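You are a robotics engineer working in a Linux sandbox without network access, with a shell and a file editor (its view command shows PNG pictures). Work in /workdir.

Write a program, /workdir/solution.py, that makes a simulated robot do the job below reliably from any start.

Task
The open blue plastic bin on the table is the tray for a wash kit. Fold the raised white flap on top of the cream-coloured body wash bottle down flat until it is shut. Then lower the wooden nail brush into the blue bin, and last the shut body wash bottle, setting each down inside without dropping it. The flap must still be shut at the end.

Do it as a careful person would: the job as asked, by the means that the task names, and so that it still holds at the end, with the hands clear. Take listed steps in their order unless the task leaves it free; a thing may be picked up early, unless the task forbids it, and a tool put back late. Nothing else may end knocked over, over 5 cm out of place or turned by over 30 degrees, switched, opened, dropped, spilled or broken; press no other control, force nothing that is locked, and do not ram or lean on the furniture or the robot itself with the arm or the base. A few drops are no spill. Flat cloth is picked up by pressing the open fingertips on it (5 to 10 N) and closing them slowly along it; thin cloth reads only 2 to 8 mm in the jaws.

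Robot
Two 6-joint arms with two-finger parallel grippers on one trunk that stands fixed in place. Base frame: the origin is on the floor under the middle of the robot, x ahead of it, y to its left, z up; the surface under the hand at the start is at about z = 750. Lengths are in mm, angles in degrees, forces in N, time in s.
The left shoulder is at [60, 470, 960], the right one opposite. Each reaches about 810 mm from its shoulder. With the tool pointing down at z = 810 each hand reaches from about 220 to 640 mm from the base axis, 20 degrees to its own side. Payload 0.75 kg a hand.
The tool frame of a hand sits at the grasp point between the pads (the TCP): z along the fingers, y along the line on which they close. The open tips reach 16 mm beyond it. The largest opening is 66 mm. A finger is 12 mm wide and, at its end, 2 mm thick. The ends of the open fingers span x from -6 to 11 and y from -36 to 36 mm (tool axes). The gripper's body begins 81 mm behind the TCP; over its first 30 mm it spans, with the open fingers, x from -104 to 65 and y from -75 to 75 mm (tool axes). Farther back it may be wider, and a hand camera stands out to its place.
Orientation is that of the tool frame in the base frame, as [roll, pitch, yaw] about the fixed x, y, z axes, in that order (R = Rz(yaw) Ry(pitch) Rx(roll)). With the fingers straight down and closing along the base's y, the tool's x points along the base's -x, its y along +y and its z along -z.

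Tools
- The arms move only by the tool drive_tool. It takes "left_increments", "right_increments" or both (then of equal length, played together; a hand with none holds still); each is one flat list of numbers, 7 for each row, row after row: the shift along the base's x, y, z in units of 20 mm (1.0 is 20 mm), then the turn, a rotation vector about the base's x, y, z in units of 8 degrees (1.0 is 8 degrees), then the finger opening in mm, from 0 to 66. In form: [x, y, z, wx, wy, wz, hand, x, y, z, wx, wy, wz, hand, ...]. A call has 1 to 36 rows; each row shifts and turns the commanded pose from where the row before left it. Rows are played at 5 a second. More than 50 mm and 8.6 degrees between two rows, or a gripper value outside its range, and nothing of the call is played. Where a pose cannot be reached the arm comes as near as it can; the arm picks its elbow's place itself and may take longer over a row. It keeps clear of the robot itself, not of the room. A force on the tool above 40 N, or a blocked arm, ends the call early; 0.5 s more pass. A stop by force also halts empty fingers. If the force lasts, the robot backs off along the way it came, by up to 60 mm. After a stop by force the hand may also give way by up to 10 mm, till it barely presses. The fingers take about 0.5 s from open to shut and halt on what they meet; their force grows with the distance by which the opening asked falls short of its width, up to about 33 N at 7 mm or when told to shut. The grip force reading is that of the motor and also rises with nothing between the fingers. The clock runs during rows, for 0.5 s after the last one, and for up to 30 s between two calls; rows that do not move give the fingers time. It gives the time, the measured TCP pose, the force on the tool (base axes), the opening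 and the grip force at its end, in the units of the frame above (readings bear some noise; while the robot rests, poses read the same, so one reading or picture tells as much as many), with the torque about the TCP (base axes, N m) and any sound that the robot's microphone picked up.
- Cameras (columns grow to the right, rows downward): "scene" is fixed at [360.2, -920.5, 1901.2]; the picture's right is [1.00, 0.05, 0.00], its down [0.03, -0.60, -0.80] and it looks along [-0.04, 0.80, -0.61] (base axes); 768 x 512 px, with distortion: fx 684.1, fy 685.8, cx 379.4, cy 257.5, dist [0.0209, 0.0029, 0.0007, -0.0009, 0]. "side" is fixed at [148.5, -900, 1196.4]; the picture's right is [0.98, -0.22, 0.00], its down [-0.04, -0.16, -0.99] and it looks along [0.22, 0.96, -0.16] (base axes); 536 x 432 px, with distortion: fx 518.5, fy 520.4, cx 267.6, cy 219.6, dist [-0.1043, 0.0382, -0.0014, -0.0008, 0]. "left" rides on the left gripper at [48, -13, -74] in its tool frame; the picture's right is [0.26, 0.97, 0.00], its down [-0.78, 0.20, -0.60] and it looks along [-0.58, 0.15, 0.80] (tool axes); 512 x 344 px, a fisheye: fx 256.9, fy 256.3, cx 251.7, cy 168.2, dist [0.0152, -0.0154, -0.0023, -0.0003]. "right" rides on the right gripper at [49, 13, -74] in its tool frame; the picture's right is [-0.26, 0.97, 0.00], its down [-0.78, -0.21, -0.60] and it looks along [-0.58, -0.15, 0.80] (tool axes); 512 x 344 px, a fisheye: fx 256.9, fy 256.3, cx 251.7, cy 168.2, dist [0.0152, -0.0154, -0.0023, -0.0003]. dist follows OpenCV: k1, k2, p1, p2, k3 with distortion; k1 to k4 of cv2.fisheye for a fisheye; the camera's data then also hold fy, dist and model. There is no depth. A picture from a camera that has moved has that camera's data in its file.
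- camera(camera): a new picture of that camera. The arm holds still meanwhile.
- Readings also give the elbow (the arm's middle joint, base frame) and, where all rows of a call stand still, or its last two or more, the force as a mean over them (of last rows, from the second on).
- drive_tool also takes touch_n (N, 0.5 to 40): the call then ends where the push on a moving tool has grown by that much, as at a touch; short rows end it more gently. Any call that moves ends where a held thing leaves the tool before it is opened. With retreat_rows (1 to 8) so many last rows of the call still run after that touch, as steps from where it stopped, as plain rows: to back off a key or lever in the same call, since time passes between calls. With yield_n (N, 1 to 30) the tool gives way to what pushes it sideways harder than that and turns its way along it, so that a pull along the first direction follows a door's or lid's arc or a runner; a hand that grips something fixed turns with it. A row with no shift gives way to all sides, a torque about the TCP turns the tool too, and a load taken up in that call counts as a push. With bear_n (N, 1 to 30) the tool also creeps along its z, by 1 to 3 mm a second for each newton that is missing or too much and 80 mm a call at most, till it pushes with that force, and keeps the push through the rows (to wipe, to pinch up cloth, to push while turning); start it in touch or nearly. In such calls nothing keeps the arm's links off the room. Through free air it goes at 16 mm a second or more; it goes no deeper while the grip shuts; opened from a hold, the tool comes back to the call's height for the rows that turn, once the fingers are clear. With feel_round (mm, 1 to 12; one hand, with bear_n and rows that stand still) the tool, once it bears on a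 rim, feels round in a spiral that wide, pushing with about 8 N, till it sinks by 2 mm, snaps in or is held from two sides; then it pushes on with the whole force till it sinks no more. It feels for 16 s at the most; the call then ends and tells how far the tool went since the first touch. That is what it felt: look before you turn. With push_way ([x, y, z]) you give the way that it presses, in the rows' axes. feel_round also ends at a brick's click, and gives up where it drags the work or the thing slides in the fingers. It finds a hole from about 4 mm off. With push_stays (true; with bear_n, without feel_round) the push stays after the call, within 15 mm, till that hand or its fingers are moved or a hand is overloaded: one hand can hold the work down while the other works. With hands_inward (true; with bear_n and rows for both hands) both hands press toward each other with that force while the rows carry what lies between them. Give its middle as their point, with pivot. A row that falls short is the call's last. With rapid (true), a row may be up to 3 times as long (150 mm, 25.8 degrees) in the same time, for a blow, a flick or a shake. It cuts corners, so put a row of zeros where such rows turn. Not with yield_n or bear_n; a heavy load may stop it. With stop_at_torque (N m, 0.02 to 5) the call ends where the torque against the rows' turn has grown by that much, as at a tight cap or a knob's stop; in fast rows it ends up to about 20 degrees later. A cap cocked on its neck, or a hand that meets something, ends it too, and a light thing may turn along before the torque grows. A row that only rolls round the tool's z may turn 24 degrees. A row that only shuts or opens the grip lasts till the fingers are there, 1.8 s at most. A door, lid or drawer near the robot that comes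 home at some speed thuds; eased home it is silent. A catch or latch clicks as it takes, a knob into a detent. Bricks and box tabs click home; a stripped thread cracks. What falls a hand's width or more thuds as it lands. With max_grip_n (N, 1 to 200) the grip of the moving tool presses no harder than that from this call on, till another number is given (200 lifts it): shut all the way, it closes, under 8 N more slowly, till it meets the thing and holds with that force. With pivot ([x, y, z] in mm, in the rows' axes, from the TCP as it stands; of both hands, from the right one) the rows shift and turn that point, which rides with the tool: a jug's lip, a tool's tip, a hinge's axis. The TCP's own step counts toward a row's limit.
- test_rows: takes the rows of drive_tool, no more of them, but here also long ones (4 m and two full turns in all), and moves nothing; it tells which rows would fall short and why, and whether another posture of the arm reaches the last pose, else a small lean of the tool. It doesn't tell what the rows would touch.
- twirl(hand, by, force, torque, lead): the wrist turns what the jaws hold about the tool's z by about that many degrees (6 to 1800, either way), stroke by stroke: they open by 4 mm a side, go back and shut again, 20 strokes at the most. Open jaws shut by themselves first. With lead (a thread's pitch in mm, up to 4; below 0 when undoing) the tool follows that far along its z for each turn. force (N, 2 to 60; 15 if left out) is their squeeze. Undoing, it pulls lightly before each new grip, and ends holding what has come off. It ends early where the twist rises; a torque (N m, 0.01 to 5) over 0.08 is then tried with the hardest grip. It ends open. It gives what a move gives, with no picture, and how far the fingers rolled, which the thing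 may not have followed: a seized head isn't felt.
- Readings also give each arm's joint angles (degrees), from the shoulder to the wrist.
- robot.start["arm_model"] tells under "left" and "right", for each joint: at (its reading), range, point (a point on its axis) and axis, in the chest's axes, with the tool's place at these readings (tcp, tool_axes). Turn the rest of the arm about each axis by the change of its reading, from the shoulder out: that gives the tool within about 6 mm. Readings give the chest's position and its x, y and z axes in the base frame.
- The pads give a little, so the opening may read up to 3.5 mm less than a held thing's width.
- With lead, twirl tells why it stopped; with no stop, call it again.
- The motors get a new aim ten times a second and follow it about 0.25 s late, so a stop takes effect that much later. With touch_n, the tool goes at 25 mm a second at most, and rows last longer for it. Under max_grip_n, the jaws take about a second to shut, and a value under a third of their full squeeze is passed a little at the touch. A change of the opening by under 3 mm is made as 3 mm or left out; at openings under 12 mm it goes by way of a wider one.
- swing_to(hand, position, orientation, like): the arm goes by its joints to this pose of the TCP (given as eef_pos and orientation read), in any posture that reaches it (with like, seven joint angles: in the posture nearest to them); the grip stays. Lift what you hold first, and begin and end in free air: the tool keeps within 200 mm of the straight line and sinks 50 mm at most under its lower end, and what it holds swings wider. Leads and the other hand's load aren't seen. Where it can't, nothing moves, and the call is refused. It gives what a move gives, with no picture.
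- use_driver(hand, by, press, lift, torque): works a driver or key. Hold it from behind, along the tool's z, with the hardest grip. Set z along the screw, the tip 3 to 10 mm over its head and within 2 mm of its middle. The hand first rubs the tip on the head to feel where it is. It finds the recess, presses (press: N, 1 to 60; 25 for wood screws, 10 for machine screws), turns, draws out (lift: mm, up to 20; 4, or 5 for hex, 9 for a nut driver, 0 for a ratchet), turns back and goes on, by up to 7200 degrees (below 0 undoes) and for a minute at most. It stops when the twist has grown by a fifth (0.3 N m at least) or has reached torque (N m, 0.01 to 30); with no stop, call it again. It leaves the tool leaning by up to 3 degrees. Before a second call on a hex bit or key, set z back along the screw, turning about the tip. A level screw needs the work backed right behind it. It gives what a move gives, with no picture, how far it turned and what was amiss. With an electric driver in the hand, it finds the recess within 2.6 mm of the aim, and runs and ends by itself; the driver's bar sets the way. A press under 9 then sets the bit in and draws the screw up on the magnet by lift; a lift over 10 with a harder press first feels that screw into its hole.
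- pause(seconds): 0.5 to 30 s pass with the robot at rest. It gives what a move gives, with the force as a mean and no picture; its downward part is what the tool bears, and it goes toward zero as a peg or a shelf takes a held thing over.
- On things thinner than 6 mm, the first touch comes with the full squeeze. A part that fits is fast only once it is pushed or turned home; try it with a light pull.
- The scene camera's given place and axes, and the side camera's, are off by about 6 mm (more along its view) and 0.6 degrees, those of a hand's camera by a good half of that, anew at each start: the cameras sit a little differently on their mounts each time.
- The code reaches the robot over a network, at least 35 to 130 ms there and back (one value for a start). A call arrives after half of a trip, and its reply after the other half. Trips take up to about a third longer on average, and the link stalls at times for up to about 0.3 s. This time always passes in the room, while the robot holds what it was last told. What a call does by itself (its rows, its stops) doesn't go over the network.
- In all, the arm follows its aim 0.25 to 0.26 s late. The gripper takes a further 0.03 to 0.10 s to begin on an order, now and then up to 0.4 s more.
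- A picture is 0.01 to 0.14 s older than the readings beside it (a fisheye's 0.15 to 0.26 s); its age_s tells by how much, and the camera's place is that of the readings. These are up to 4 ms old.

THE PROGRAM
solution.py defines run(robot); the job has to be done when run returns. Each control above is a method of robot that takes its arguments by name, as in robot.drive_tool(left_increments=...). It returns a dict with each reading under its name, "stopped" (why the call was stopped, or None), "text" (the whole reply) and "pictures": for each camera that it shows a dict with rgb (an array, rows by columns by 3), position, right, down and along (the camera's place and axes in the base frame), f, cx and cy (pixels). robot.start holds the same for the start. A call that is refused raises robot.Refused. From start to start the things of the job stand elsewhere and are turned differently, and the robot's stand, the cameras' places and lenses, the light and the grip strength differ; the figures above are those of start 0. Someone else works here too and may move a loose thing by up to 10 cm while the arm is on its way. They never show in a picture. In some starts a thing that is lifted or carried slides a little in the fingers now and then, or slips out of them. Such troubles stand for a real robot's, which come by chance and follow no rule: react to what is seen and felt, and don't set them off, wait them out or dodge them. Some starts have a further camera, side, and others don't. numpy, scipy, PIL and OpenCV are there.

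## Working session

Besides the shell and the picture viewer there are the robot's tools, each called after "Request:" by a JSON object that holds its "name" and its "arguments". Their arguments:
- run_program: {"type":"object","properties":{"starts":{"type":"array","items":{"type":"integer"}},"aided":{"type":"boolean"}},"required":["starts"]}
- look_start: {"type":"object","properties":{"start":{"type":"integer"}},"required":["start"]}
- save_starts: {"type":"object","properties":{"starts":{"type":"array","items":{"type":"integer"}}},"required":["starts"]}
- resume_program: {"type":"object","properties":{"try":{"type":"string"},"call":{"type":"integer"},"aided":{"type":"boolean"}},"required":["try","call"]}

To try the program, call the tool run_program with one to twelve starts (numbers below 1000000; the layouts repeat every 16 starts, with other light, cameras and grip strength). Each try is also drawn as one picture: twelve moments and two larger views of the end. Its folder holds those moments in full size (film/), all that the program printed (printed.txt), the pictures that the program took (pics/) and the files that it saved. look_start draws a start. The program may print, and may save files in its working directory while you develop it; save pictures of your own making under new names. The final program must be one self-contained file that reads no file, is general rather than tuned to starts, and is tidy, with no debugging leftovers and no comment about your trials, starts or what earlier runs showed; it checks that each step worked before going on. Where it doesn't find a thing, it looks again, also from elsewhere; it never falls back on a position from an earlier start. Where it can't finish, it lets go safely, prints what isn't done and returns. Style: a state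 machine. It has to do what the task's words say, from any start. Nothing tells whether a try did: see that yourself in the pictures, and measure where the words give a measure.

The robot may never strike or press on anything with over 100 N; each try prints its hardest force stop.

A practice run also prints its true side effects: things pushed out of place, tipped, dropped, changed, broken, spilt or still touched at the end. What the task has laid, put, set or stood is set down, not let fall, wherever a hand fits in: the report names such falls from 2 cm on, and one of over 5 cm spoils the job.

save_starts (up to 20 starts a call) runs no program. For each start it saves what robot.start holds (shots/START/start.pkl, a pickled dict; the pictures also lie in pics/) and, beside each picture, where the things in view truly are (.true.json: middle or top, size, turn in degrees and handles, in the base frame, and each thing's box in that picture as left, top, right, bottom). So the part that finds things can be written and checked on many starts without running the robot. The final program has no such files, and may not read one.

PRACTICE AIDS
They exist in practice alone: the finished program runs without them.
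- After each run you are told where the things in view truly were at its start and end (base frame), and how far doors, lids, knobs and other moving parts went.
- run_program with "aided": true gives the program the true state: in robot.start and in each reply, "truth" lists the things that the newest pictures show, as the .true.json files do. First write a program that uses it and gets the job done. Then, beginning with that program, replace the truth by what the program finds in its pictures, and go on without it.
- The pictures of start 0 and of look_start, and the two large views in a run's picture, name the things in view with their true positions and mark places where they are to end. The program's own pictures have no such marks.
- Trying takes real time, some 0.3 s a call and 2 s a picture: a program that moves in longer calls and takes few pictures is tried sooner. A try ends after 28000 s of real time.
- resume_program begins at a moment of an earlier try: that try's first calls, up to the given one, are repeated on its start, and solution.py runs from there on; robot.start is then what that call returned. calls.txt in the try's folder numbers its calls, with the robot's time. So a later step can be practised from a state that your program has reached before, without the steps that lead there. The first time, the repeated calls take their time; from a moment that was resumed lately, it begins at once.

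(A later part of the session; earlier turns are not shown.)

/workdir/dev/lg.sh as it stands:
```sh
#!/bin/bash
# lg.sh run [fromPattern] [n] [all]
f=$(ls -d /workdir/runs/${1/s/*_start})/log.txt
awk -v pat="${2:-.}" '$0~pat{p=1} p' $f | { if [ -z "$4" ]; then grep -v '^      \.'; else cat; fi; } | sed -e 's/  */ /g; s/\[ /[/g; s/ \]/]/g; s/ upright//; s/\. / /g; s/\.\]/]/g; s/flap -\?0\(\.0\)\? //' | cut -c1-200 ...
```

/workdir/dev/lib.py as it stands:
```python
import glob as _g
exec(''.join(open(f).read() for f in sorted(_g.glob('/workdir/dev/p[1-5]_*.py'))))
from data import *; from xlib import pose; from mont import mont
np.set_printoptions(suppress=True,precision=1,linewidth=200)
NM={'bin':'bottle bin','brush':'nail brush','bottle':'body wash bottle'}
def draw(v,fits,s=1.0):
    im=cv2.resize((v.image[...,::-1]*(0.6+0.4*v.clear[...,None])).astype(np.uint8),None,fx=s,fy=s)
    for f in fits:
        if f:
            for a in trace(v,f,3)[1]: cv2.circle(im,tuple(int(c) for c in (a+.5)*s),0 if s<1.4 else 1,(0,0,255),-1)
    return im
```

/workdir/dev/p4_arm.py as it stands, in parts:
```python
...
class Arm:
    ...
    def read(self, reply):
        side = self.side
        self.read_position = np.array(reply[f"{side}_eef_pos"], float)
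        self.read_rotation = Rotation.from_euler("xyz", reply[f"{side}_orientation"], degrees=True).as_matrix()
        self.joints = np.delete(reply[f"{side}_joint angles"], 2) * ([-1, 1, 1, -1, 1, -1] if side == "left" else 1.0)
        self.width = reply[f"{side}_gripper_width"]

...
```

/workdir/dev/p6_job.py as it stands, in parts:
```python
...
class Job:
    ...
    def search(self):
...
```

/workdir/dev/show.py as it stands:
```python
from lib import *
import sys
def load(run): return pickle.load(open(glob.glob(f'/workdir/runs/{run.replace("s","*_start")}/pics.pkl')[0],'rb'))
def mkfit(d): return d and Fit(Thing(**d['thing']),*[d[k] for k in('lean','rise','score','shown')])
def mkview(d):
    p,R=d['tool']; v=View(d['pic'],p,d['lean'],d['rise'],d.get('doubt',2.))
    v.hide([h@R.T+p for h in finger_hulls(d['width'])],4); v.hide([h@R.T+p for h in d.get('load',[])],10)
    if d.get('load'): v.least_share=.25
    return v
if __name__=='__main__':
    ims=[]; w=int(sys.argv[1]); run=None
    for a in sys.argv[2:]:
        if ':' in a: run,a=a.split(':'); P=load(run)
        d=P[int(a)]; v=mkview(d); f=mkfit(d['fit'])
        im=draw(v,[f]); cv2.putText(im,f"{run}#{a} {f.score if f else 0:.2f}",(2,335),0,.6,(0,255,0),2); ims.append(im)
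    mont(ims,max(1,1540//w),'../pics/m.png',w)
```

Request:
{"name": "run_program", "arguments": {"starts": [17,19,20,21,22,23,24,26,27,29,30,31], "aided": true}}

```text
start 17: the program ran to its end; ended at 194 s after 115 calls; force stops 0; side effects: none; picture: runs/012_start17/film.png
truly, at the start (base frame, mm): body wash bottle flip lid middle [326.0, 111.0, 944.0], turned to 110.0 degrees (shut 0.0, open 150.0); nail brush middle [395.0, 136.0, 767.0], turned 131.0 degrees; bottle bin middle [327.0, 440.0, 812.0], turned 154.0 degrees; body wash bottle middle [296.0, 108.0, 838.0], turned -85.0 degrees; kitchen scale tare button middle [504.0, -465.0, 769.0], slid to -0.0 (shut 0.0, open 2.0); kitchen scale middle [590.0, -410.0, 759.0], turned -90.0 degrees; bottle cap middle [550.0, -230.0, 831.0], turned -85.0 degrees; medium travel bottle middle [550.0, -230.0, 793.0], turned -85.0 degrees; bottle cap middle [640.0, -235.0, 831.0], turned -95.0 degrees; medium travel bottle middle [640.0, -235.0, 793.0], turned -95.0 degrees; mixing cup middle [735.0, -345.0, 800.0], turned 0.0 degrees
truly, at the end (base frame, mm): body wash bottle flip lid middle [317.0, 399.0, 934.0], turned to -0.0 degrees (shut 0.0, open 150.0); nail brush middle [354.0, 478.0, 771.0], turned 152.0 degrees; bottle bin middle [327.0, 440.0, 812.0], turned 154.0 degrees; body wash bottle middle [317.0, 399.0, 842.0], turned -82.0 degrees; kitchen scale tare button middle [504.0, -465.0, 769.0], slid to -0.0 (shut 0.0, open 2.0); bottle cap middle [550.0, -230.0, 831.0], turned -85.0 degrees
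truly, parts that move: body wash bottle flip lid turns from 0 (shut) to 150 (open) degrees: 110 at the start, -0 to 110 on the way, -0 at the end; kitchen scale tare button slides from 0 (shut) to 2 (open) mm: -0 at the start, -0 to -0 on the way, -0 at the end; white spray button slides from 0 (shut) to 5 (open) mm: -0 at the start, -0 to -0 on the way, -0 at the end; blue spray button slides from 0 (shut) to 5 (open) mm: -0 at the start, -0 to -0 on the way, -0 at the end
The flap is shut, and brush and bottle are in the bin.

start 19: the program ran to its end; ended at 250 s after 135 calls; force stops 0; side effects: none; picture: runs/012_start19/film.png
truly, at the start (base frame, mm): body wash bottle flip lid middle [357.0, 91.0, 944.0], turned to 110.0 degrees (shut 0.0, open 150.0); nail brush middle [520.0, 76.0, 767.0], turned 172.0 degrees; bottle bin middle [462.0, 305.0, 812.0], turned 172.0 degrees; body wash bottle middle [378.0, 70.0, 838.0], turned 45.0 degrees; kitchen scale tare button middle [454.0, -515.0, 769.0], slid to -0.0 (shut 0.0, open 2.0); bottle cap middle [500.0, -280.0, 831.0], turned -85.0 degrees; kitchen scale middle [540.0, -460.0, 759.0], turned -90.0 degrees; medium travel bottle middle [500.0, -280.0, 793.0], turned -85.0 degrees; bottle cap middle [590.0, -285.0, 831.0], turned -95.0 degrees; medium travel bottle middle [590.0, -285.0, 793.0], turned -95.0 degrees; mixing cup middle [685.0, -395.0, 800.0], turned 0.0 degrees; funnel middle [695.0, -270.0, 787.0], turned 110.0 degrees
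truly, at the end (base frame, mm): body wash bottle flip lid middle [477.0, 265.0, 934.0], turned to -0.0 degrees (shut 0.0, open 150.0); nail brush middle [468.0, 364.0, 771.0], turned -159.0 degrees; bottle bin middle [462.0, 305.0, 812.0], turned 172.0 degrees; body wash bottle middle [477.0, 265.0, 842.0], turned 70.0 degrees; bottle cap middle [500.0, -280.0, 831.0], turned -85.0 degrees; kitchen scale tare button middle [454.0, -515.0, 769.0], slid to -0.0 (shut 0.0, open 2.0); medium travel bottle middle [500.0, -280.0, 793.0], turned -85.0 degrees; white spray button middle [599.0, 496.0, 859.0], slid to -0.0 (shut 0.0, open 5.0); spray hood middle [599.0, 496.0, 856.0], turned -25.0 degrees; bottle cap middle [590.0, -285.0, 831.0], turned -95.0 degrees; spray top middle [599.0, 496.0, 803.0], turned -25.0 degrees
truly, parts that move: body wash bottle flip lid turns from 0 (shut) to 150 (open) degrees: 110 at the start, -0 to 110 on the way, -0 at the end; kitchen scale tare button slides from 0 (shut) to 2 (open) mm: -0 at the start, -0 to -0 on the way, -0 at the end; white spray button slides from 0 (shut) to 5 (open) mm: -0 at the start, -0 to -0 on the way, -0 at the end; blue spray button slides from 0 (shut) to 5 (open) mm: -0 at the start, -0 to -0 on the way, -0 at the end; soap pump slides from 0 (shut) to 11 (open) mm: -0 at the start, -0 to -0 on the way, -0 at the end; pump swivel turns from 0 (shut) to 360 (open) degrees: 0 at the start, 0 to 0 on the way, 0 at the end
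pick: the brush does not show from close by
pick: the brush has moved
The flap is shut, and brush and bottle are in the bin.

start 20: the program ran to its end; ended at 185 s after 105 calls; force stops 0; side effects: none; picture: runs/012_start20/film.png
truly, at the start (base frame, mm): body wash bottle flip lid middle [297.0, 58.0, 944.0], turned to 110.0 degrees (shut 0.0, open 150.0); nail brush middle [494.0, 77.0, 767.0], turned -70.0 degrees; bottle bin middle [573.0, 273.0, 812.0], turned -53.0 degrees; body wash bottle middle [308.0, 86.0, 838.0], turned 159.0 degrees; jar lid middle [590.0, -193.0, 779.0], turned 0.0 degrees
truly, at the end (base frame, mm): body wash bottle flip lid middle [600.0, 290.0, 934.0], turned to -0.0 degrees (shut 0.0, open 150.0); nail brush middle [537.0, 238.0, 771.0], turned -53.0 degrees; bottle bin middle [573.0, 273.0, 812.0], turned -53.0 degrees; body wash bottle middle [600.0, 290.0, 842.0], turned -144.0 degrees
truly, parts that move: body wash bottle flip lid turns from 0 (shut) to 150 (open) degrees: 110 at the start, -0 to 110 on the way, -0 at the end; white spray button slides from 0 (shut) to 5 (open) mm: -0 at the start, -0 to -0 on the way, -0 at the end; blue spray button slides from 0 (shut) to 5 (open) mm: -0 at the start, -0 to -0 on the way, -0 at the end; soap pump slides from 0 (shut) to 11 (open) mm: -0 at the start, -0 to -0 on the way, -0 at the end; pump swivel turns from 0 (shut) to 360 (open) degrees: 0 at the start, 0 to 0 on the way, 0 at the end
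The flap is shut, and brush and bottle are in the bin.

start 21: the program ran to its end; ended at 214 s after 118 calls; force stops 0; side effects: none; picture: runs/012_start21/film.png
truly, at the start (base frame, mm): body wash bottle flip lid middle [288.0, 153.0, 944.0], turned to 110.0 degrees (shut 0.0, open 150.0); nail brush middle [510.0, 203.0, 767.0], turned -148.0 degrees; bottle bin middle [549.0, 362.0, 812.0], turned -92.0 degrees; body wash bottle middle [307.0, 130.0, 838.0], turned 40.0 degrees; kitchen scale tare button middle [554.0, -515.0, 769.0], slid to -0.0 (shut 0.0, open 2.0); bottle cap middle [600.0, -280.0, 831.0], turned -85.0 degrees; kitchen scale middle [640.0, -460.0, 759.0], turned -90.0 degrees; medium travel bottle middle [600.0, -280.0, 793.0], turned -85.0 degrees; white spray button middle [699.0, 496.0, 859.0], slid to -0.0 (shut 0.0, open 5.0); spray hood middle [699.0, 496.0, 856.0], turned -25.0 degrees; bottle cap middle [690.0, -285.0, 831.0], turned -95.0 degrees; spray top middle [699.0, 496.0, 803.0], turned -25.0 degrees; medium travel bottle middle [690.0, -285.0, 793.0], turned -95.0 degrees; blue spray button middle [761.0, 486.0, 874.0], slid to -0.0 (shut 0.0, open 5.0); slim spray bottle middle [699.0, 496.0, 795.0], turned -25.0 degrees
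truly, at the end (base frame, mm): body wash bottle flip lid middle [609.0, 367.0, 934.0], turned to -0.0 degrees (shut 0.0, open 150.0); nail brush middle [534.0, 369.0, 771.0], turned -91.0 degrees; bottle bin middle [549.0, 362.0, 812.0], turned -92.0 degrees; body wash bottle middle [609.0, 367.0, 842.0], turned 89.0 degrees; bottle cap middle [600.0, -280.0, 831.0], turned -85.0 degrees
truly, parts that move: body wash bottle flip lid turns from 0 (shut) to 150 (open) degrees: 110 at the start, -0 to 110 on the way, -0 at the end; kitchen scale tare button slides from 0 (shut) to 2 (open) mm: -0 at the start, -0 to -0 on the way, -0 at the end; white spray button slides from 0 (shut) to 5 (open) mm: -0 at the start, -0 to -0 on the way, -0 at the end; blue spray button slides from 0 (shut) to 5 (open) mm: -0 at the start, -0 to -0 on the way, -0 at the end; soap pump slides from 0 (shut) to 11 (open) mm: -0 at the start, -0 to -0 on the way, -0 at the end; pump swivel turns from 0 (shut) to 360 (open) degrees: 0 at the start, 0 to 0 on the way, 0 at the end
pick: the brush has moved
The flap is shut, and brush and bottle are in the bin.

start 22: the program ran to its end; ended at 174 s after 103 calls; force stops 0; side effects: none; picture: runs/012_start22/film.png
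truly, at the start (base frame, mm): body wash bottle flip lid middle [216.0, 194.0, 944.0], turned to 110.0 degrees (shut 0.0, open 150.0); nail brush middle [392.0, 66.0, 767.0], turned -44.0 degrees; bottle bin middle [327.0, 400.0, 812.0], turned -54.0 degrees; body wash bottle middle [235.0, 217.0, 838.0], turned 139.0 degrees; kitchen scale tare button middle [504.0, -465.0, 769.0], slid to -0.0 (shut 0.0, open 2.0); kitchen scale middle [590.0, -410.0, 759.0], turned -90.0 degrees; bottle cap middle [550.0, -230.0, 831.0], turned -85.0 degrees; medium travel bottle middle [550.0, -230.0, 793.0], turned -85.0 degrees; bottle cap middle [640.0, -235.0, 831.0], turned -95.0 degrees; medium travel bottle middle [640.0, -235.0, 793.0], turned -95.0 degrees; mixing cup middle [735.0, -345.0, 800.0], turned 0.0 degrees; white spray button middle [649.0, 546.0, 859.0], slid to -0.0 (shut 0.0, open 5.0); spray hood middle [649.0, 546.0, 856.0], turned -25.0 degrees
truly, at the end (base frame, mm): body wash bottle flip lid middle [352.0, 434.0, 934.0], turned to -0.0 degrees (shut 0.0, open 150.0); nail brush middle [305.0, 381.0, 771.0], turned -53.0 degrees; bottle bin middle [327.0, 400.0, 812.0], turned -55.0 degrees; body wash bottle middle [352.0, 435.0, 842.0], turned -74.0 degrees; kitchen scale tare button middle [504.0, -465.0, 769.0], slid to -0.0 (shut 0.0, open 2.0); bottle cap middle [550.0, -230.0, 831.0], turned -85.0 degrees
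truly, parts that move: body wash bottle flip lid turns from 0 (shut) to 150 (open) degrees: 110 at the start, -0 to 110 on the way, -0 at the end; kitchen scale tare button slides from 0 (shut) to 2 (open) mm: -0 at the start, -0 to -0 on the way, -0 at the end; white spray button slides from 0 (shut) to 5 (open) mm: -0 at the start, -0 to -0 on the way, -0 at the end; blue spray button slides from 0 (shut) to 5 (open) mm: -0 at the start, -0 to -0 on the way, -0 at the end
The flap is shut, and brush and bottle are in the bin.

start 23: the program ran to its end; ended at 180 s after 108 calls; force stops 0; side effects: none; picture: runs/012_start23/film.png
truly, at the start (base frame, mm): body wash bottle flip lid middle [242.0, 125.0, 944.0], turned to 110.0 degrees (shut 0.0, open 150.0); nail brush middle [508.0, 26.0, 767.0], turned -23.0 degrees; bottle bin middle [328.0, 359.0, 812.0], turned 47.0 degrees; body wash bottle middle [271.0, 132.0, 838.0], turned 103.0 degrees; kitchen scale tare button middle [504.0, -515.0, 769.0], slid to -0.0 (shut 0.0, open 2.0); bottle cap middle [550.0, -280.0, 831.0], turned -85.0 degrees; kitchen scale middle [590.0, -460.0, 759.0], turned -90.0 degrees; medium travel bottle middle [550.0, -280.0, 793.0], turned -85.0 degrees; bottle cap middle [640.0, -285.0, 831.0], turned -95.0 degrees; medium travel bottle middle [640.0, -285.0, 793.0], turned -95.0 degrees; jar lid middle [419.0, -150.0, 779.0], turned 0.0 degrees; mixing cup middle [735.0, -395.0, 800.0], turned 0.0 degrees; travel jar middle [419.0, -150.0, 766.0], turned 0.0 degrees; white spray button middle [649.0, 496.0, 859.0], slid to -0.0 (shut 0.0, open 5.0); spray hood middle [649.0, 496.0, 856.0], turned -25.0 degrees; spray top middle [649.0,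 496.0, 803.0], turned -25.0 degrees
truly, at the end (base frame, mm): body wash bottle flip lid middle [294.0, 382.0, 934.0], turned to -0.0 degrees (shut 0.0, open 150.0); nail brush middle [356.0, 324.0, 771.0], turned -136.0 degrees; bottle bin middle [328.0, 359.0, 812.0], turned 47.0 degrees; body wash bottle middle [294.0, 382.0, 842.0], turned 80.0 degrees; bottle cap middle [550.0, -280.0, 831.0], turned -85.0 degrees; kitchen scale tare button middle [504.0, -515.0, 769.0], slid to -0.0 (shut 0.0, open 2.0); jar lid middle [419.0, -150.0, 779.0], turned 0.0 degrees; medium travel bottle middle [550.0, -280.0, 793.0], turned -85.0 degrees
truly, parts that move: body wash bottle flip lid turns from 0 (shut) to 150 (open) degrees: 110 at the start, -0 to 110 on the way, -0 at the end; kitchen scale tare button slides from 0 (shut) to 2 (open) mm: -0 at the start, -0 to -0 on the way, -0 at the end; white spray button slides from 0 (shut) to 5 (open) mm: -0 at the start, -0 to -0 on the way, -0 at the end; blue spray button slides from 0 (shut) to 5 (open) mm: -0 at the start, -0 to -0 on the way, -0 at the end
The flap is shut, and brush and bottle are in the bin.

start 24: the program ran to its end; ended at 183 s after 110 calls; force stops 0; side effects: none; picture: runs/012_start24/film.png
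truly, at the start (base frame, mm): body wash bottle flip lid middle [302.0, 116.0, 944.0], turned to 110.0 degrees (shut 0.0, open 150.0); nail brush middle [353.0, 22.0, 767.0], turned 129.0 degrees; bottle bin middle [403.0, 499.0, 812.0], turned -174.0 degrees; body wash bottle middle [274.0, 126.0, 838.0], turned -110.0 degrees; kitchen scale tare button middle [554.0, -515.0, 769.0], slid to -0.0 (shut 0.0, open 2.0); bottle cap middle [600.0, -280.0, 831.0], turned -85.0 degrees; kitchen scale middle [640.0, -460.0, 759.0], turned -90.0 degrees; medium travel bottle middle [600.0, -280.0, 793.0], turned -85.0 degrees; bottle cap middle [690.0, -285.0, 831.0], turned -95.0 degrees; medium travel bottle middle [690.0, -285.0, 793.0], turned -95.0 degrees; jar lid middle [523.0, -150.0, 779.0], turned 0.0 degrees; travel jar middle [523.0, -150.0, 766.0], turned 0.0 degrees
truly, at the end (base frame, mm): body wash bottle flip lid middle [386.0, 456.0, 934.0], turned to -0.0 degrees (shut 0.0, open 150.0); nail brush middle [404.0, 535.0, 771.0], turned -174.0 degrees; bottle bin middle [403.0, 499.0, 812.0], turned -174.0 degrees; body wash bottle middle [386.0, 456.0, 842.0], turned -81.0 degrees; bottle cap middle [600.0, -280.0, 831.0], turned -85.0 degrees
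truly, parts that move: body wash bottle flip lid turns from 0 (shut) to 150 (open) degrees: 110 at the start, -0 to 110 on the way, -0 at the end; kitchen scale tare button slides from 0 (shut) to 2 (open) mm: -0 at the start, -0 to -0 on the way, -0 at the end; white spray button slides from 0 (shut) to 5 (open) mm: -0 at the start, -0 to -0 on the way, -0 at the end; blue spray button slides from 0 (shut) to 5 (open) mm: -0 at the start, -0 to -0 on the way, -0 at the end; pump swivel turns from 0 (shut) to 360 (open) degrees: 0 at the start, 0 to 0 on the way, 0 at the end; soap pump slides from 0 (shut) to 11 (open) mm: -0 at the start, -0 to -0 on the way, -0 at the end
The flap is shut, and brush and bottle are in the bin.

start 26: the program ran to its end; ended at 172 s after 101 calls; force stops 0; side effects: none; picture: runs/012_start26/film.png
truly, at the start (base frame, mm): body wash bottle flip lid middle [292.0, 76.0, 944.0], turned to 110.0 degrees (shut 0.0, open 150.0); nail brush middle [512.0, 137.0, 767.0], turned 127.0 degrees; bottle bin middle [368.0, 418.0, 812.0], turned -45.0 degrees; body wash bottle middle [300.0, 105.0, 838.0], turned 165.0 degrees; kitchen scale tare button middle [554.0, -515.0, 769.0], slid to -0.0 (shut 0.0, open 2.0); bottle cap middle [600.0, -280.0, 831.0], turned -85.0 degrees; kitchen scale middle [640.0, -460.0, 759.0], turned -90.0 degrees; medium travel bottle middle [600.0, -280.0, 793.0], turned -85.0 degrees; bottle cap middle [690.0, -285.0, 831.0], turned -95.0 degrees; medium travel bottle middle [690.0, -285.0, 793.0], turned -95.0 degrees
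truly, at the end (base frame, mm): body wash bottle flip lid middle [388.0, 442.0, 934.0], turned to -0.0 degrees (shut 0.0, open 150.0); nail brush middle [340.0, 386.0, 771.0], turned 138.0 degrees; bottle bin middle [368.0, 418.0, 812.0], turned -45.0 degrees; body wash bottle middle [388.0, 442.0, 842.0], turned -80.0 degrees; bottle cap middle [600.0, -280.0, 831.0], turned -85.0 degrees
truly, parts that move: body wash bottle flip lid turns from 0 (shut) to 150 (open) degrees: 110 at the start, -0 to 110 on the way, -0 at the end; kitchen scale tare button slides from 0 (shut) to 2 (open) mm: -0 at the start, -0 to -0 on the way, -0 at the end; white spray button slides from 0 (shut) to 5 (open) mm: -0 at the start, -0 to -0 on the way, -0 at the end; blue spray button slides from 0 (shut) to 5 (open) mm: -0 at the start, -0 to -0 on the way, -0 at the end
The flap is shut, and brush and bottle are in the bin.

start 27: the program ran to its end; ended at 198 s after 111 calls; force stops 0; side effects: none; picture: runs/012_start27/film.png
truly, at the start (base frame, mm): body wash bottle flip lid middle [293.0, 90.0, 944.0], turned to 110.0 degrees (shut 0.0, open 150.0); nail brush middle [601.0, 165.0, 767.0], turned -110.0 degrees; bottle bin middle [418.0, 366.0, 812.0], turned 131.0 degrees; body wash bottle middle [273.0, 68.0, 838.0], turned -43.0 degrees; kitchen scale tare button middle [554.0, -465.0, 769.0], slid to -0.0 (shut 0.0, open 2.0); kitchen scale middle [640.0, -410.0, 759.0], turned -90.0 degrees; bottle cap middle [600.0, -230.0, 831.0], turned -85.0 degrees; medium travel bottle middle [600.0, -230.0, 793.0], turned -85.0 degrees; bottle cap middle [690.0, -235.0, 831.0], turned -95.0 degrees
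truly, at the end (base frame, mm): body wash bottle flip lid middle [396.0, 329.0, 934.0], turned to -0.0 degrees (shut 0.0, open 150.0); nail brush middle [441.0, 396.0, 771.0], turned -48.0 degrees; bottle bin middle [418.0, 366.0, 812.0], turned 131.0 degrees; body wash bottle middle [395.0, 329.0, 842.0], turned 57.0 degrees; kitchen scale tare button middle [554.0, -465.0, 769.0], slid to -0.0 (shut 0.0, open 2.0)
truly, parts that move: body wash bottle flip lid turns from 0 (shut) to 150 (open) degrees: 110 at the start, 0 to 110 on the way, -0 at the end; kitchen scale tare button slides from 0 (shut) to 2 (open) mm: -0 at the start, -0 to -0 on the way, -0 at the end; blue spray button slides from 0 (shut) to 5 (open) mm: -0 at the start, -0 to -0 on the way, -0 at the end; white spray button slides from 0 (shut) to 5 (open) mm: -0 at the start, -0 to -0 on the way, -0 at the end
The flap is shut, and brush and bottle are in the bin.

start 29: the program ran to its end; ended at 176 s after 101 calls; force stops 0; side effects: none; picture: runs/012_start29/film.png
truly, at the start (base frame, mm): body wash bottle flip lid middle [250.0, 79.0, 944.0], turned to 110.0 degrees (shut 0.0, open 150.0); nail brush middle [326.0, 21.0, 767.0], turned -160.0 degrees; bottle bin middle [405.0, 305.0, 812.0], turned -31.0 degrees; body wash bottle middle [225.0, 62.0, 838.0], turned -56.0 degrees; kitchen scale tare button middle [504.0, -515.0, 769.0], slid to -0.0 (shut 0.0, open 2.0); bottle cap middle [550.0, -280.0, 831.0], turned -85.0 degrees; white spray button middle [649.0, 496.0, 859.0], slid to -0.0 (shut 0.0, open 5.0); spray hood middle [649.0, 496.0, 856.0], turned -25.0 degrees; kitchen scale middle [590.0, -460.0, 759.0], turned -90.0 degrees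; medium travel bottle middle [550.0, -280.0, 793.0], turned -85.0 degrees; spray top middle [649.0, 496.0, 803.0], turned -25.0 degrees; bottle cap middle [640.0, -285.0, 831.0], turned -95.0 degrees; blue spray button middle [711.0, 486.0, 874.0], slid to -0.0 (shut 0.0, open 5.0); slim spray bottle middle [649.0, 496.0, 795.0], turned -25.0 degrees; spray top middle [711.0, 486.0, 811.0], turned 20.0 degrees; medium travel bottle middle [640.0, -285.0, 793.0], turned -95.0 degrees
truly, at the end (base frame, mm): body wash bottle flip lid middle [422.0, 350.0, 934.0], turned to -0.0 degrees (shut 0.0, open 150.0); nail brush middle [396.0, 274.0, 771.0], turned 148.0 degrees; bottle bin middle [405.0, 305.0, 812.0], turned -31.0 degrees; body wash bottle middle [422.0, 350.0, 842.0], turned 59.0 degrees; bottle cap middle [550.0, -280.0, 831.0], turned -85.0 degrees; kitchen scale tare button middle [504.0, -515.0, 769.0], slid to -0.0 (shut 0.0, open 2.0); medium travel bottle middle [550.0, -280.0, 793.0], turned -85.0 degrees; jar lid middle [435.0, -150.0, 779.0], turned 0.0 degrees
truly, parts that move: body wash bottle flip lid turns from 0 (shut) to 150 (open) degrees: 110 at the start, -0 to 110 on the way, -0 at the end; kitchen scale tare button slides from 0 (shut) to 2 (open) mm: -0 at the start, -0 to -0 on the way, -0 at the end; white spray button slides from 0 (shut) to 5 (open) mm: -0 at the start, -0 to -0 on the way, -0 at the end; blue spray button slides from 0 (shut) to 5 (open) mm: -0 at the start, -0 to -0 on the way, -0 at the end; soap pump slides from 0 (shut) to 11 (open) mm: -0 at the start, -0 to -0 on the way, -0 at the end
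The flap is shut, and brush and bottle are in the bin.

start 30: the program ran to its end; ended at 241 s after 125 calls; force stops 0; side effects: none; picture: runs/012_start30/film.png
truly, at the start (base frame, mm): body wash bottle flip lid middle [276.0, 140.0, 944.0], turned to 110.0 degrees (shut 0.0, open 150.0); nail brush middle [524.0, -30.0, 767.0], turned -3.0 degrees; bottle bin middle [329.0, 328.0, 812.0], turned 103.0 degrees; body wash bottle middle [306.0, 141.0, 838.0], turned 91.0 degrees; kitchen scale tare button middle [504.0, -515.0, 769.0], slid to -0.0 (shut 0.0, open 2.0); bottle cap middle [550.0, -280.0, 831.0], turned -85.0 degrees; kitchen scale middle [590.0, -460.0, 759.0], turned -90.0 degrees; medium travel bottle middle [550.0, -280.0, 793.0], turned -85.0 degrees; bottle cap middle [640.0, -285.0, 831.0], turned -95.0 degrees; medium travel bottle middle [640.0, -285.0, 793.0], turned -95.0 degrees; jar lid middle [477.0, -150.0, 779.0], turned 0.0 degrees; white spray button middle [649.0, 496.0, 859.0], slid to -0.0 (shut 0.0, open 5.0); spray hood middle [649.0, 496.0, 856.0], turned -25.0 degrees; mixing cup middle [735.0, -395.0, 800.0], turned 0.0 degrees; travel jar middle [477.0, -150.0, 766.0], turned 0.0 degrees; spray top middle [649.0, 496.0, 803.0], turned -25.0 degrees
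truly, at the end (base frame, mm): body wash bottle flip lid middle [288.0, 316.0, 934.0], turned to -0.0 degrees (shut 0.0, open 150.0); nail brush middle [394.0, 335.0, 771.0], turned -47.0 degrees; bottle bin middle [329.0, 328.0, 812.0], turned 103.0 degrees; body wash bottle middle [288.0, 317.0, 842.0], turned 54.0 degrees; bottle cap middle [550.0, -280.0, 831.0], turned -85.0 degrees; kitchen scale tare button middle [504.0, -515.0, 769.0], slid to -0.0 (shut 0.0, open 2.0)
truly, parts that move: body wash bottle flip lid turns from 0 (shut) to 150 (open) degrees: 110 at the start, -0 to 110 on the way, -0 at the end; kitchen scale tare button slides from 0 (shut) to 2 (open) mm: -0 at the start, -0 to -0 on the way, -0 at the end; white spray button slides from 0 (shut) to 5 (open) mm: -0 at the start, -0 to -0 on the way, -0 at the end; blue spray button slides from 0 (shut) to 5 (open) mm: -0 at the start, -0 to -0 on the way, -0 at the end
pick: the brush has moved
The flap is shut, and brush and bottle are in the bin.

start 31: the program ran to its end; ended at 220 s after 124 calls; force stops 0; side effects: none; picture: runs/012_start31/film.png
truly, at the start (base frame, mm): body wash bottle flip lid middle [273.0, 226.0, 944.0], turned to 110.0 degrees (shut 0.0, open 150.0); nail brush middle [570.0, 41.0, 767.0], turned -90.0 degrees; bottle bin middle [530.0, 438.0, 812.0], turned 83.0 degrees; body wash bottle middle [293.0, 248.0, 838.0], turned 138.0 degrees; kitchen scale tare button middle [554.0, -515.0, 769.0], slid to -0.0 (shut 0.0, open 2.0); bottle cap middle [600.0, -280.0, 831.0], turned -85.0 degrees; kitchen scale middle [640.0, -460.0, 759.0], turned -90.0 degrees; medium travel bottle middle [600.0, -280.0, 793.0], turned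 -85.0 degrees; bottle cap middle [690.0, -285.0, 831.0], turned -95.0 degrees; medium travel bottle middle [690.0, -285.0, 793.0], turned -95.0 degrees
truly, at the end (base frame, mm): body wash bottle flip lid middle [483.0, 453.0, 934.0], turned to -0.0 degrees (shut 0.0, open 150.0); nail brush middle [572.0, 430.0, 771.0], turned -101.0 degrees; bottle bin middle [530.0, 438.0, 812.0], turned 83.0 degrees; body wash bottle middle [484.0, 452.0, 842.0], turned -104.0 degrees
truly, parts that move: body wash bottle flip lid turns from 0 (shut) to 150 (open) degrees: 110 at the start, -0 to 110 on the way, -0 at the end; kitchen scale tare button slides from 0 (shut) to 2 (open) mm: -0 at the start, -0 to -0 on the way, -0 at the end; white spray button slides from 0 (shut) to 5 (open) mm: -0 at the start, -0 to -0 on the way, -0 at the end; blue spray button slides from 0 (shut) to 5 (open) mm: -0 at the start, -0 to -0 on the way, -0 at the end; soap pump slides from 0 (shut) to 11 (open) mm: -0 at the start, -0 to -0 on the way, -0 at the end; pump swivel turns from 0 (shut) to 360 (open) degrees: 0 at the start, 0 to 0 on the way, 0 at the end
The flap is shut, and brush and bottle are in the bin.
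```

```bash
cd /workdir/dev; cat > chk.py <<'E'
import sys,glob,re,numpy as np
for r in sorted(glob.glob(f'/workdir/runs/{sys.argv[1]}*'),key=lambda r:int(r.split('start')[1])):
    L=open(r+'/log.txt').read().split('\n'); print('==',r.split('/')[-1],L[-2])
    held=[]; low=[]; state=''
    def flush():
        if held:
            n=[np.linalg.norm(h[0]) for h in held]; print(f"   held {held[0][2]}: dist {n[0]:.0f}..[{min(n):.0f},{max(n):.0f}] tilt max {max(h[1] for h in held)} last {held[-1][1]}",*( [f"ax max {max(h[3] for h in held):.1f} last {held[-1][3]:.1f}"] if held[0][2]=='bottle' else [])); held.clear()
    for l in L:
        if l[:1].isupper():
            state=l.split()[0]; tg=l.split()[1] if len(l.split())>1 else ''
            if state in('PICK','INSPECT','RECOVER','END'): flush()
        m=re.search(r'held \[(.*?)\] tilt (\S+) z \S+(?: ax \[(.*?)\])?',l)
        if m: held.append((np.array(m[1].split(),float),float(m[2]),tg,np.hypot(*np.array(m[3].split(),float)) if m[3] else 0))
        if 'SETBACK' in l or 'STOP' in l or 'leant' in l or 'Traceback' in l or 'thud' in l: print('  ',state,re.sub(' +',' ',l)[:200])
        m=re.search(r'!! moved (.*?) (\[.*?\]) -> (\[.*?\]).* tilt (\S+)',l)
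        if m and (np.linalg.norm(np.subtract(eval(m[2]),eval(m[3])))>6 or float(m[4])>3): print('  ',state,l.strip())
        m=re.search(r'see#(\d+) (\w+) \S+ s(\S+)',l)
        if m and float(m[3])<.55: low.append(f'{state[:3]}#{m[1]} {m[2]} {m[3]}')
    if low: print('   low:',', '.join(low))
E
python3 chk.py 012
```

```text
== 012_start17 END 194.4 115 real 327
   held brush: dist 23..[22,31] tilt max 17.0 last 0.0
   held bottle: dist 83..[79,83] tilt max 4.0 last 0.0 ax max 4.3 last 0.6
   low: SEA#1 bin 0.48, PIC#21 bottle 0.54, PLA#22 bin 0.52
== 012_start19 END 250.2 135 real 404
   PICK !! moved nail brush [520.0, 76.0, 767.0] -> [477.0, 27.0, 767.0] yaw 172.0 168.0 tilt 0
   PICK  ** SETBACK Setback('the brush does not show from close by')
   PICK  ** SETBACK Setback('the brush has moved')
   SET_DOWN !! moved nail brush [471.0, 358.0, 774.0] -> [468.0, 364.0, 771.0] yaw -159.0 -159.0 tilt 0
   held brush: dist 21..[15,27] tilt max 29.0 last 15.0
   held bottle: dist 77..[77,80] tilt max 1.0 last 1.0 ax max 1.3 last 0.8
   low: PIC#10 brush 0.11
== 012_start20 END 184.5 105 real 321
   held brush: dist 19..[18,19] tilt max 10.0 last 5.0
   held bottle: dist 83..[83,85] tilt max 1.0 last 0.0 ax max 1.7 last 0.6
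== 012_start21 END 214.1 118 real 363
   PICK !! moved nail brush [510.0, 203.0, 767.0] -> [554.0, 240.0, 767.0] yaw -148.0 -148.0 tilt 0
   PICK  ** SETBACK Setback('the brush has moved')
   held brush: dist 25..[23,25] tilt max 21.0 last 10.0
   held bottle: dist 80..[80,82] tilt max 4.0 last 1.0 ax max 3.6 last 1.3
== 012_start22 END 174.4 103 real 317
   held brush: dist 27..[23,27] tilt max 4.0 last 0.0
   SET_DOWN !! moved body wash bottle [356.0, 442.0, 843.0] -> [351.0, 436.0, 842.0] yaw -77.0 -74.0 tilt 1
   held bottle: dist 85..[85,87] tilt max 5.0 last 4.0 ax max 4.7 last 4.7
   low: PIC#16 bottle 0.53
== 012_start23 END 179.6 108 real 317
   held brush: dist 28..[21,28] tilt max 14.0 last 0.0
   held bottle: dist 83..[82,83] tilt max 2.0 last 2.0 ax max 2.6 last 1.8
== 012_start24 END 183.3 110 real 324
   held brush: dist 29..[28,29] tilt max 19.0 last 0.0
   held bottle: dist 85..[85,88] tilt max 4.0 last 0.0 ax max 4.8 last 0.6
   low: SEA#0 bottle 0.20, PIC#17 bottle 0.54
== 012_start26 END 172.0 101 real 308
   held brush: dist 23..[23,25] tilt max 30.0 last 0.0
   held bottle: dist 79..[77,79] tilt max 3.0 last 3.0 ax max 3.7 last 3.2
== 012_start27 END 198.4 111 real 338
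   held brush: dist 20..[18,22] tilt max 28.0 last 8.0
   held bottle: dist 80..[78,80] tilt max 3.0 last 0.0 ax max 3.1 last 0.6
== 012_start29 END 176.4 101 real 305
   held brush: dist 20..[19,21] tilt max 22.0 last 0.0
   held bottle: dist 75..[75,78] tilt max 2.0 last 1.0 ax max 2.0 last 0.8
== 012_start30 END 241.3 125 real 397
   PICK  ** SETBACK Setback('the brush has moved')
   SET_DOWN !! moved nail brush [391.0, 331.0, 776.0] -> [395.0, 335.0, 771.0] yaw -49.0 -47.0 tilt 0
   held brush: dist 16..[15,16] tilt max 45.0 last 31.0
   held bottle: dist 80..[79,80] tilt max 4.0 last 0.0 ax max 4.3 last 0.0
== 012_start31 END 220.4 124 real 375
   held brush: dist 22..[22,27] tilt max 19.0 last 9.0
   held bottle: dist 79..[77,79] tilt max 5.0 last 1.0 ax max 4.8 last 1.7
   low: SEA#2 brush 0.43, SEA#3 brush 0.41, SEA#4 brush 0.39, SEA#5 brush 0.37, SEA#6 brush 0.45
```

```bash
cd /workdir/dev; ./lg.sh 012s22 'PICK bottle' 40 a | cut -c1-190; ./lg.sh 012s30 . 24; python3 show.py 384 012s31:2 5 6 012s24:0 012s17:1 012s19:10 012s22:16 012s24:17
```

```text
PICK bottle call 74 t 123
 transfer left bin [322.5 413.7 750] -53 [100.1 0 0 0] [-5.3 47.5 -21.7 0 0] cost [0.1] [0]
 .75 t129 l n18 d[-18.8 -244.9 -29.6] at [235.3 217.4 1022.3] F [-5 10 -4] w 65.9 rerr 3.9 s399
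 see#14 bottle z1016 s0.79 sh1.00 [242 212.7 750] yaw 141 flap 4 lean [1.2 3.5 4.8] rise -4.7 err [7 -4.3] 2.3
 .77 t133 l n4 d[8.4 4.7 -37.1] at [242.2 216.6 988.1] F [0 -2 8] w 65.9 rerr 0.4 s377
 see#15 bottle z983 s0.70 sh1.00 [243.3 214.5 750] yaw 142 flap 14 lean [2.2 2.4 4.8] rise -3.9 err [8.3 -2.5] 2.9
 .79 t137 l n5 d[-1.5 -2.5 -42.9] at [242.3 215.7 944.8] F [-0 -2 7] w 65.9 rerr 0.3 s353
 .80 t138 l n3 d[0.9 -0.1 -21.8] at [244.2 215.9 922.9] F [2 -1 7] w 65.9 rerr 0.3 s344
 see#16 bottle z919 s0.53 sh1.00 [239.5 211.3 750] yaw 141 lean [2.7 3 4.8] rise -2.9 err [4.5 -5.7] 2.4
 .82 t141 l n3 d[-4.8 -5 5.9] at [238.6 211.4 919.4] F [8 -10 0] w 65.9 rerr 0.6 s342
 .83 t142 l n3 d[0.9 0.8 2.5] at [238.1 211.6 923.1] F [7 -12 -0] w 65.9 rerr 0.4 s341
 .84 t143 l n2 d[0 0 0] at [238.1 211.8 923.2] F [6 -11 0] w 37.8 rerr 0.5 s340
 .85 t146 l n13 d[0.3 0.9 155.3] at [241.1 211 1073.1] F [0 0 -11] w 37.8 held [-3.1 6 -85.1] tilt 1 z 899.0 ax [0.6 -1.2] rerr 0.7 s436
PLACE bottle call 85 t 146
 .86 t150 l n16 d[70.7 216.7 -3] at [314.2 427 1077.5] F [12 -5 3] w 37.8 held [-1.2 -5 -86.5] tilt 4 z 901.0 ax [3.1 1.8] rerr 4.1 s403
 see#17 bin z1075 s0.73 sh0.30 [320.1 416.1 750] yaw -53 lean [-0.3 4.2 4.8] rise -5.0 err [-6.9 16.1] 0.6
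 plan left bin [-5.5 47.5 -21.8 0 0] 0.0
SET_DOWN bottle call 87 t 150
 .88 t152 l n6 d[46.6 21.2 -1.3] at [352.9 449.6 1076.7] F [-10 1 -10] w 37.8 held [2.1 -5.6 -85.7] tilt 4 z 901.0 ax [1.2 3.7] rerr 1.3 s423
 .89 t155 l n10 d[-2 -0.1 -107.3] at [354.9 449.6 975.8] F [1 0 5] w 37.8 held [2.1 -6.6 -85.8] tilt 4 z 800.0 ax [0.6 4.3] rerr 0.6 s354
 .90 t156 l n4 d[-0.8 -1.7 -25.5] at [353.7 448.6 949.2] F [2 1 4] w 37.8 held [2.3 -5.6 -86.2] tilt 4 z 773.0 ax [0.6 4.3] rerr 0.3 s339
 .91 t157 l n2 d[0 0 -4] at [353.9 448.6 944.6] F [1 0 5] w 37.8 held [2.1 -5.6 -85.6] tilt 4 z 768.0 ax [0.6 4.3] rerr 0.2 s336
 .92 t158 l n2 d[-0.1 0 -4] at [353.3 448.8 940.3] F [2 1 4] w 37.8 held [1.7 -5.8 -85.3] tilt 4 z 764.0 ax [1.2 4.3] rerr 0.2 s333
 .93 t159 l n2 d[0.2 -0.1 -4] at [353.6 447.6 936.1] F [2 1 5] w 37.8 held [2.4 -5.6 -86.1] tilt 4 z 760.0 ax [0.6 4.3] rerr 0.2 s331
 .94 t160 l n2 d[0 0.5 -4] at [353.4 447.7 932.4] F [1 -0 4] w 37.8 held [1.6 -4.7 -85.4] tilt 4 z 756.0 ax [1.2 3.7] rerr 0.2 s329
 .95 t161 l n2 d[0.2 0.5 -4] at [353.3 447.8 929.1] F [3 1 5] w 37.8 held [1.7 -4.8 -86.1] tilt 4 z 753.0 ax [1.2 3.7] rerr 0.2 s327
 .96 t162 l n2 d[0.2 0.4 -4] at [354.8 448.3 929] F [2 -1 15] w 37.8 held [1.2 -5.3 -86] tilt 5 z 753.0 ax [1.2 4.3] rerr 0.5 s327
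 .97 t163 l n2 d[-0.6 0.2 -4] at [357.4 448.3 928.5] F [8 -3 22] w 37.8 held [-0.4 -5.3 -85.5] tilt 5 z 752.0 ax [2.5 3.7] rerr 1.2 s326
 .98 t164 l n2 d[0 0 7.4] at [354.9 447.4 928.5] F [-0 -2 3] w 37.8 held [1.1 -5.4 -85.5] tilt 4 z 753.0 ax [1.8 4.3] rerr 0.7 s326
 !! moved body wash bottle [356.0, 442.0, 843.0] -> [351.0, 436.0, 842.0] yaw -77.0 -74.0 tilt 1
 .99 t165 l n2 d[0 0 0] at [354.6 447.5 928.3] F [3 -1 4] w 65.7 rerr 0.6 s326
 .100 t168 l n10 d[1.4 -0.2 100.9] at [354.3 448.8 1019] F [1 -1 -10] w 65.7 rerr 0.5 s383
INSPECT None call 100 t 168
 .101 t170 l n6 d[-99.3 27.8 5.2] at [259.6 476.4 1031.3] F [12 -1 2] w 65.7 rerr 0.3 s367
 see#18 bin z1026 s0.76 sh0.85 [319.8 411 750] yaw -54 lean [-2.5 3.9 4.8] rise 0.9 err [-7.2 11] 1.5
 see#19 bottle z1032 s0.73 sh0.97 [342.4 446.9 754] yaw -73 lean [-2.3 3.8 4.8] rise -4.1 err [-9.6 11.9] 1.1
 .103 t174 l n6 d[21.7 -75.3 96.3] at [279.2 400.7 1122.2] F [2 1 -8] w 65.7 rerr 0.8 s422
END 174.4 103 real 317
SEARCH bottle call 0 t 0
 see#0 bottle z1024 s0.89 sh1.00 [301.9 143.1 750] yaw 94 flap 109 lean [0.9 -1.8 0] rise 0.6 err [-4.1 2.1] 2.8
SEARCH bin call 3 t 8
 see#1 bin z1048 s0.59 sh0.86 [320.5 335.5 750] yaw 105 lean [0.6 -1.1 0] rise 2.5 err [-8.5 7.5] 2.0
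SEARCH brush call 5 t 15
 see#2 brush z1005 s0.57 sh1.00 [533.5 -37 750] yaw -1 lean [1.5 -1.3 0] rise 1.8 err [9.5 -7] 2.0
FOLD None call 7 t 21
 stance left [0.9 -0.3 0.2]
 see#3 bottle z1021 s0.92 sh1.00 [304.5 141 750] yaw 94 flap 109 lean [1.3 -1.9 0] rise 1.0 err [-1.5 -0] 2.8
 see#4 bottle z999 s0.87 sh1.00 [304.8 141.3 750] yaw 95 flap 110 lean [1.2 -1.8 0] rise 1.7 err [-1.2 0.3] 3.6
 see#5 bottle z990 s0.85 sh0.92 [306 138.7 750] yaw 94 flap 6 lean [1.4 -1.9 0] rise 2.3 err [-0 -2.3] 2.9
PRESS None call 24 t 44
 stance left [1 -0.3 0.2]
 see#6 bottle z997 s0.91 sh1.00 [305.4 140.3 750] yaw 94 flap 7 lean [1.3 -2 0] rise 2.2 err [-0.6 -0.7] 2.8
 see#7 bottle z999 s0.91 sh1.00 [305.8 140.3 750] yaw 94 flap 1 lean [1.3 -2 0] rise 2.8 err [-0.2 -0.7] 2.5
PICK brush call 42 t 69
 transfer right brush [440 80 750] 45 [5.1 22.1 -10 11] [0 0 0 9.4 5.5] cost [4.3] [4.2]
 see#8 brush z1004 s0.99 sh1.00 [552.1 -22.9 750] yaw -3 lean [1.1 -4.3 0] rise -0.2 err [28.1 7.1] -0.3
 see#9 brush z1015 s1.01 sh1.00 [551.9 -22.5 750] yaw -3 lean [0.9 -4.6 0] rise -0.7 err [27.9 7.5] -0.2
 see#10 brush z836 s0.83 sh0.82 [525.9 -26.8 750] yaw -3 lean [1.2 -1.3 0] rise -1.4 err [1.9 3.2] -0.5
 ** SETBACK Setback('the brush has moved')
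RECOVER brush call 55 t 106
PICK brush call 56 t 110
 transfer left bin [320.5 335.5 750] 105 [19.4 24.5 -2.9 -15.9] [-6.5 -35.3 206.8 12.3 -12] cost [11.6] [7.7]
```

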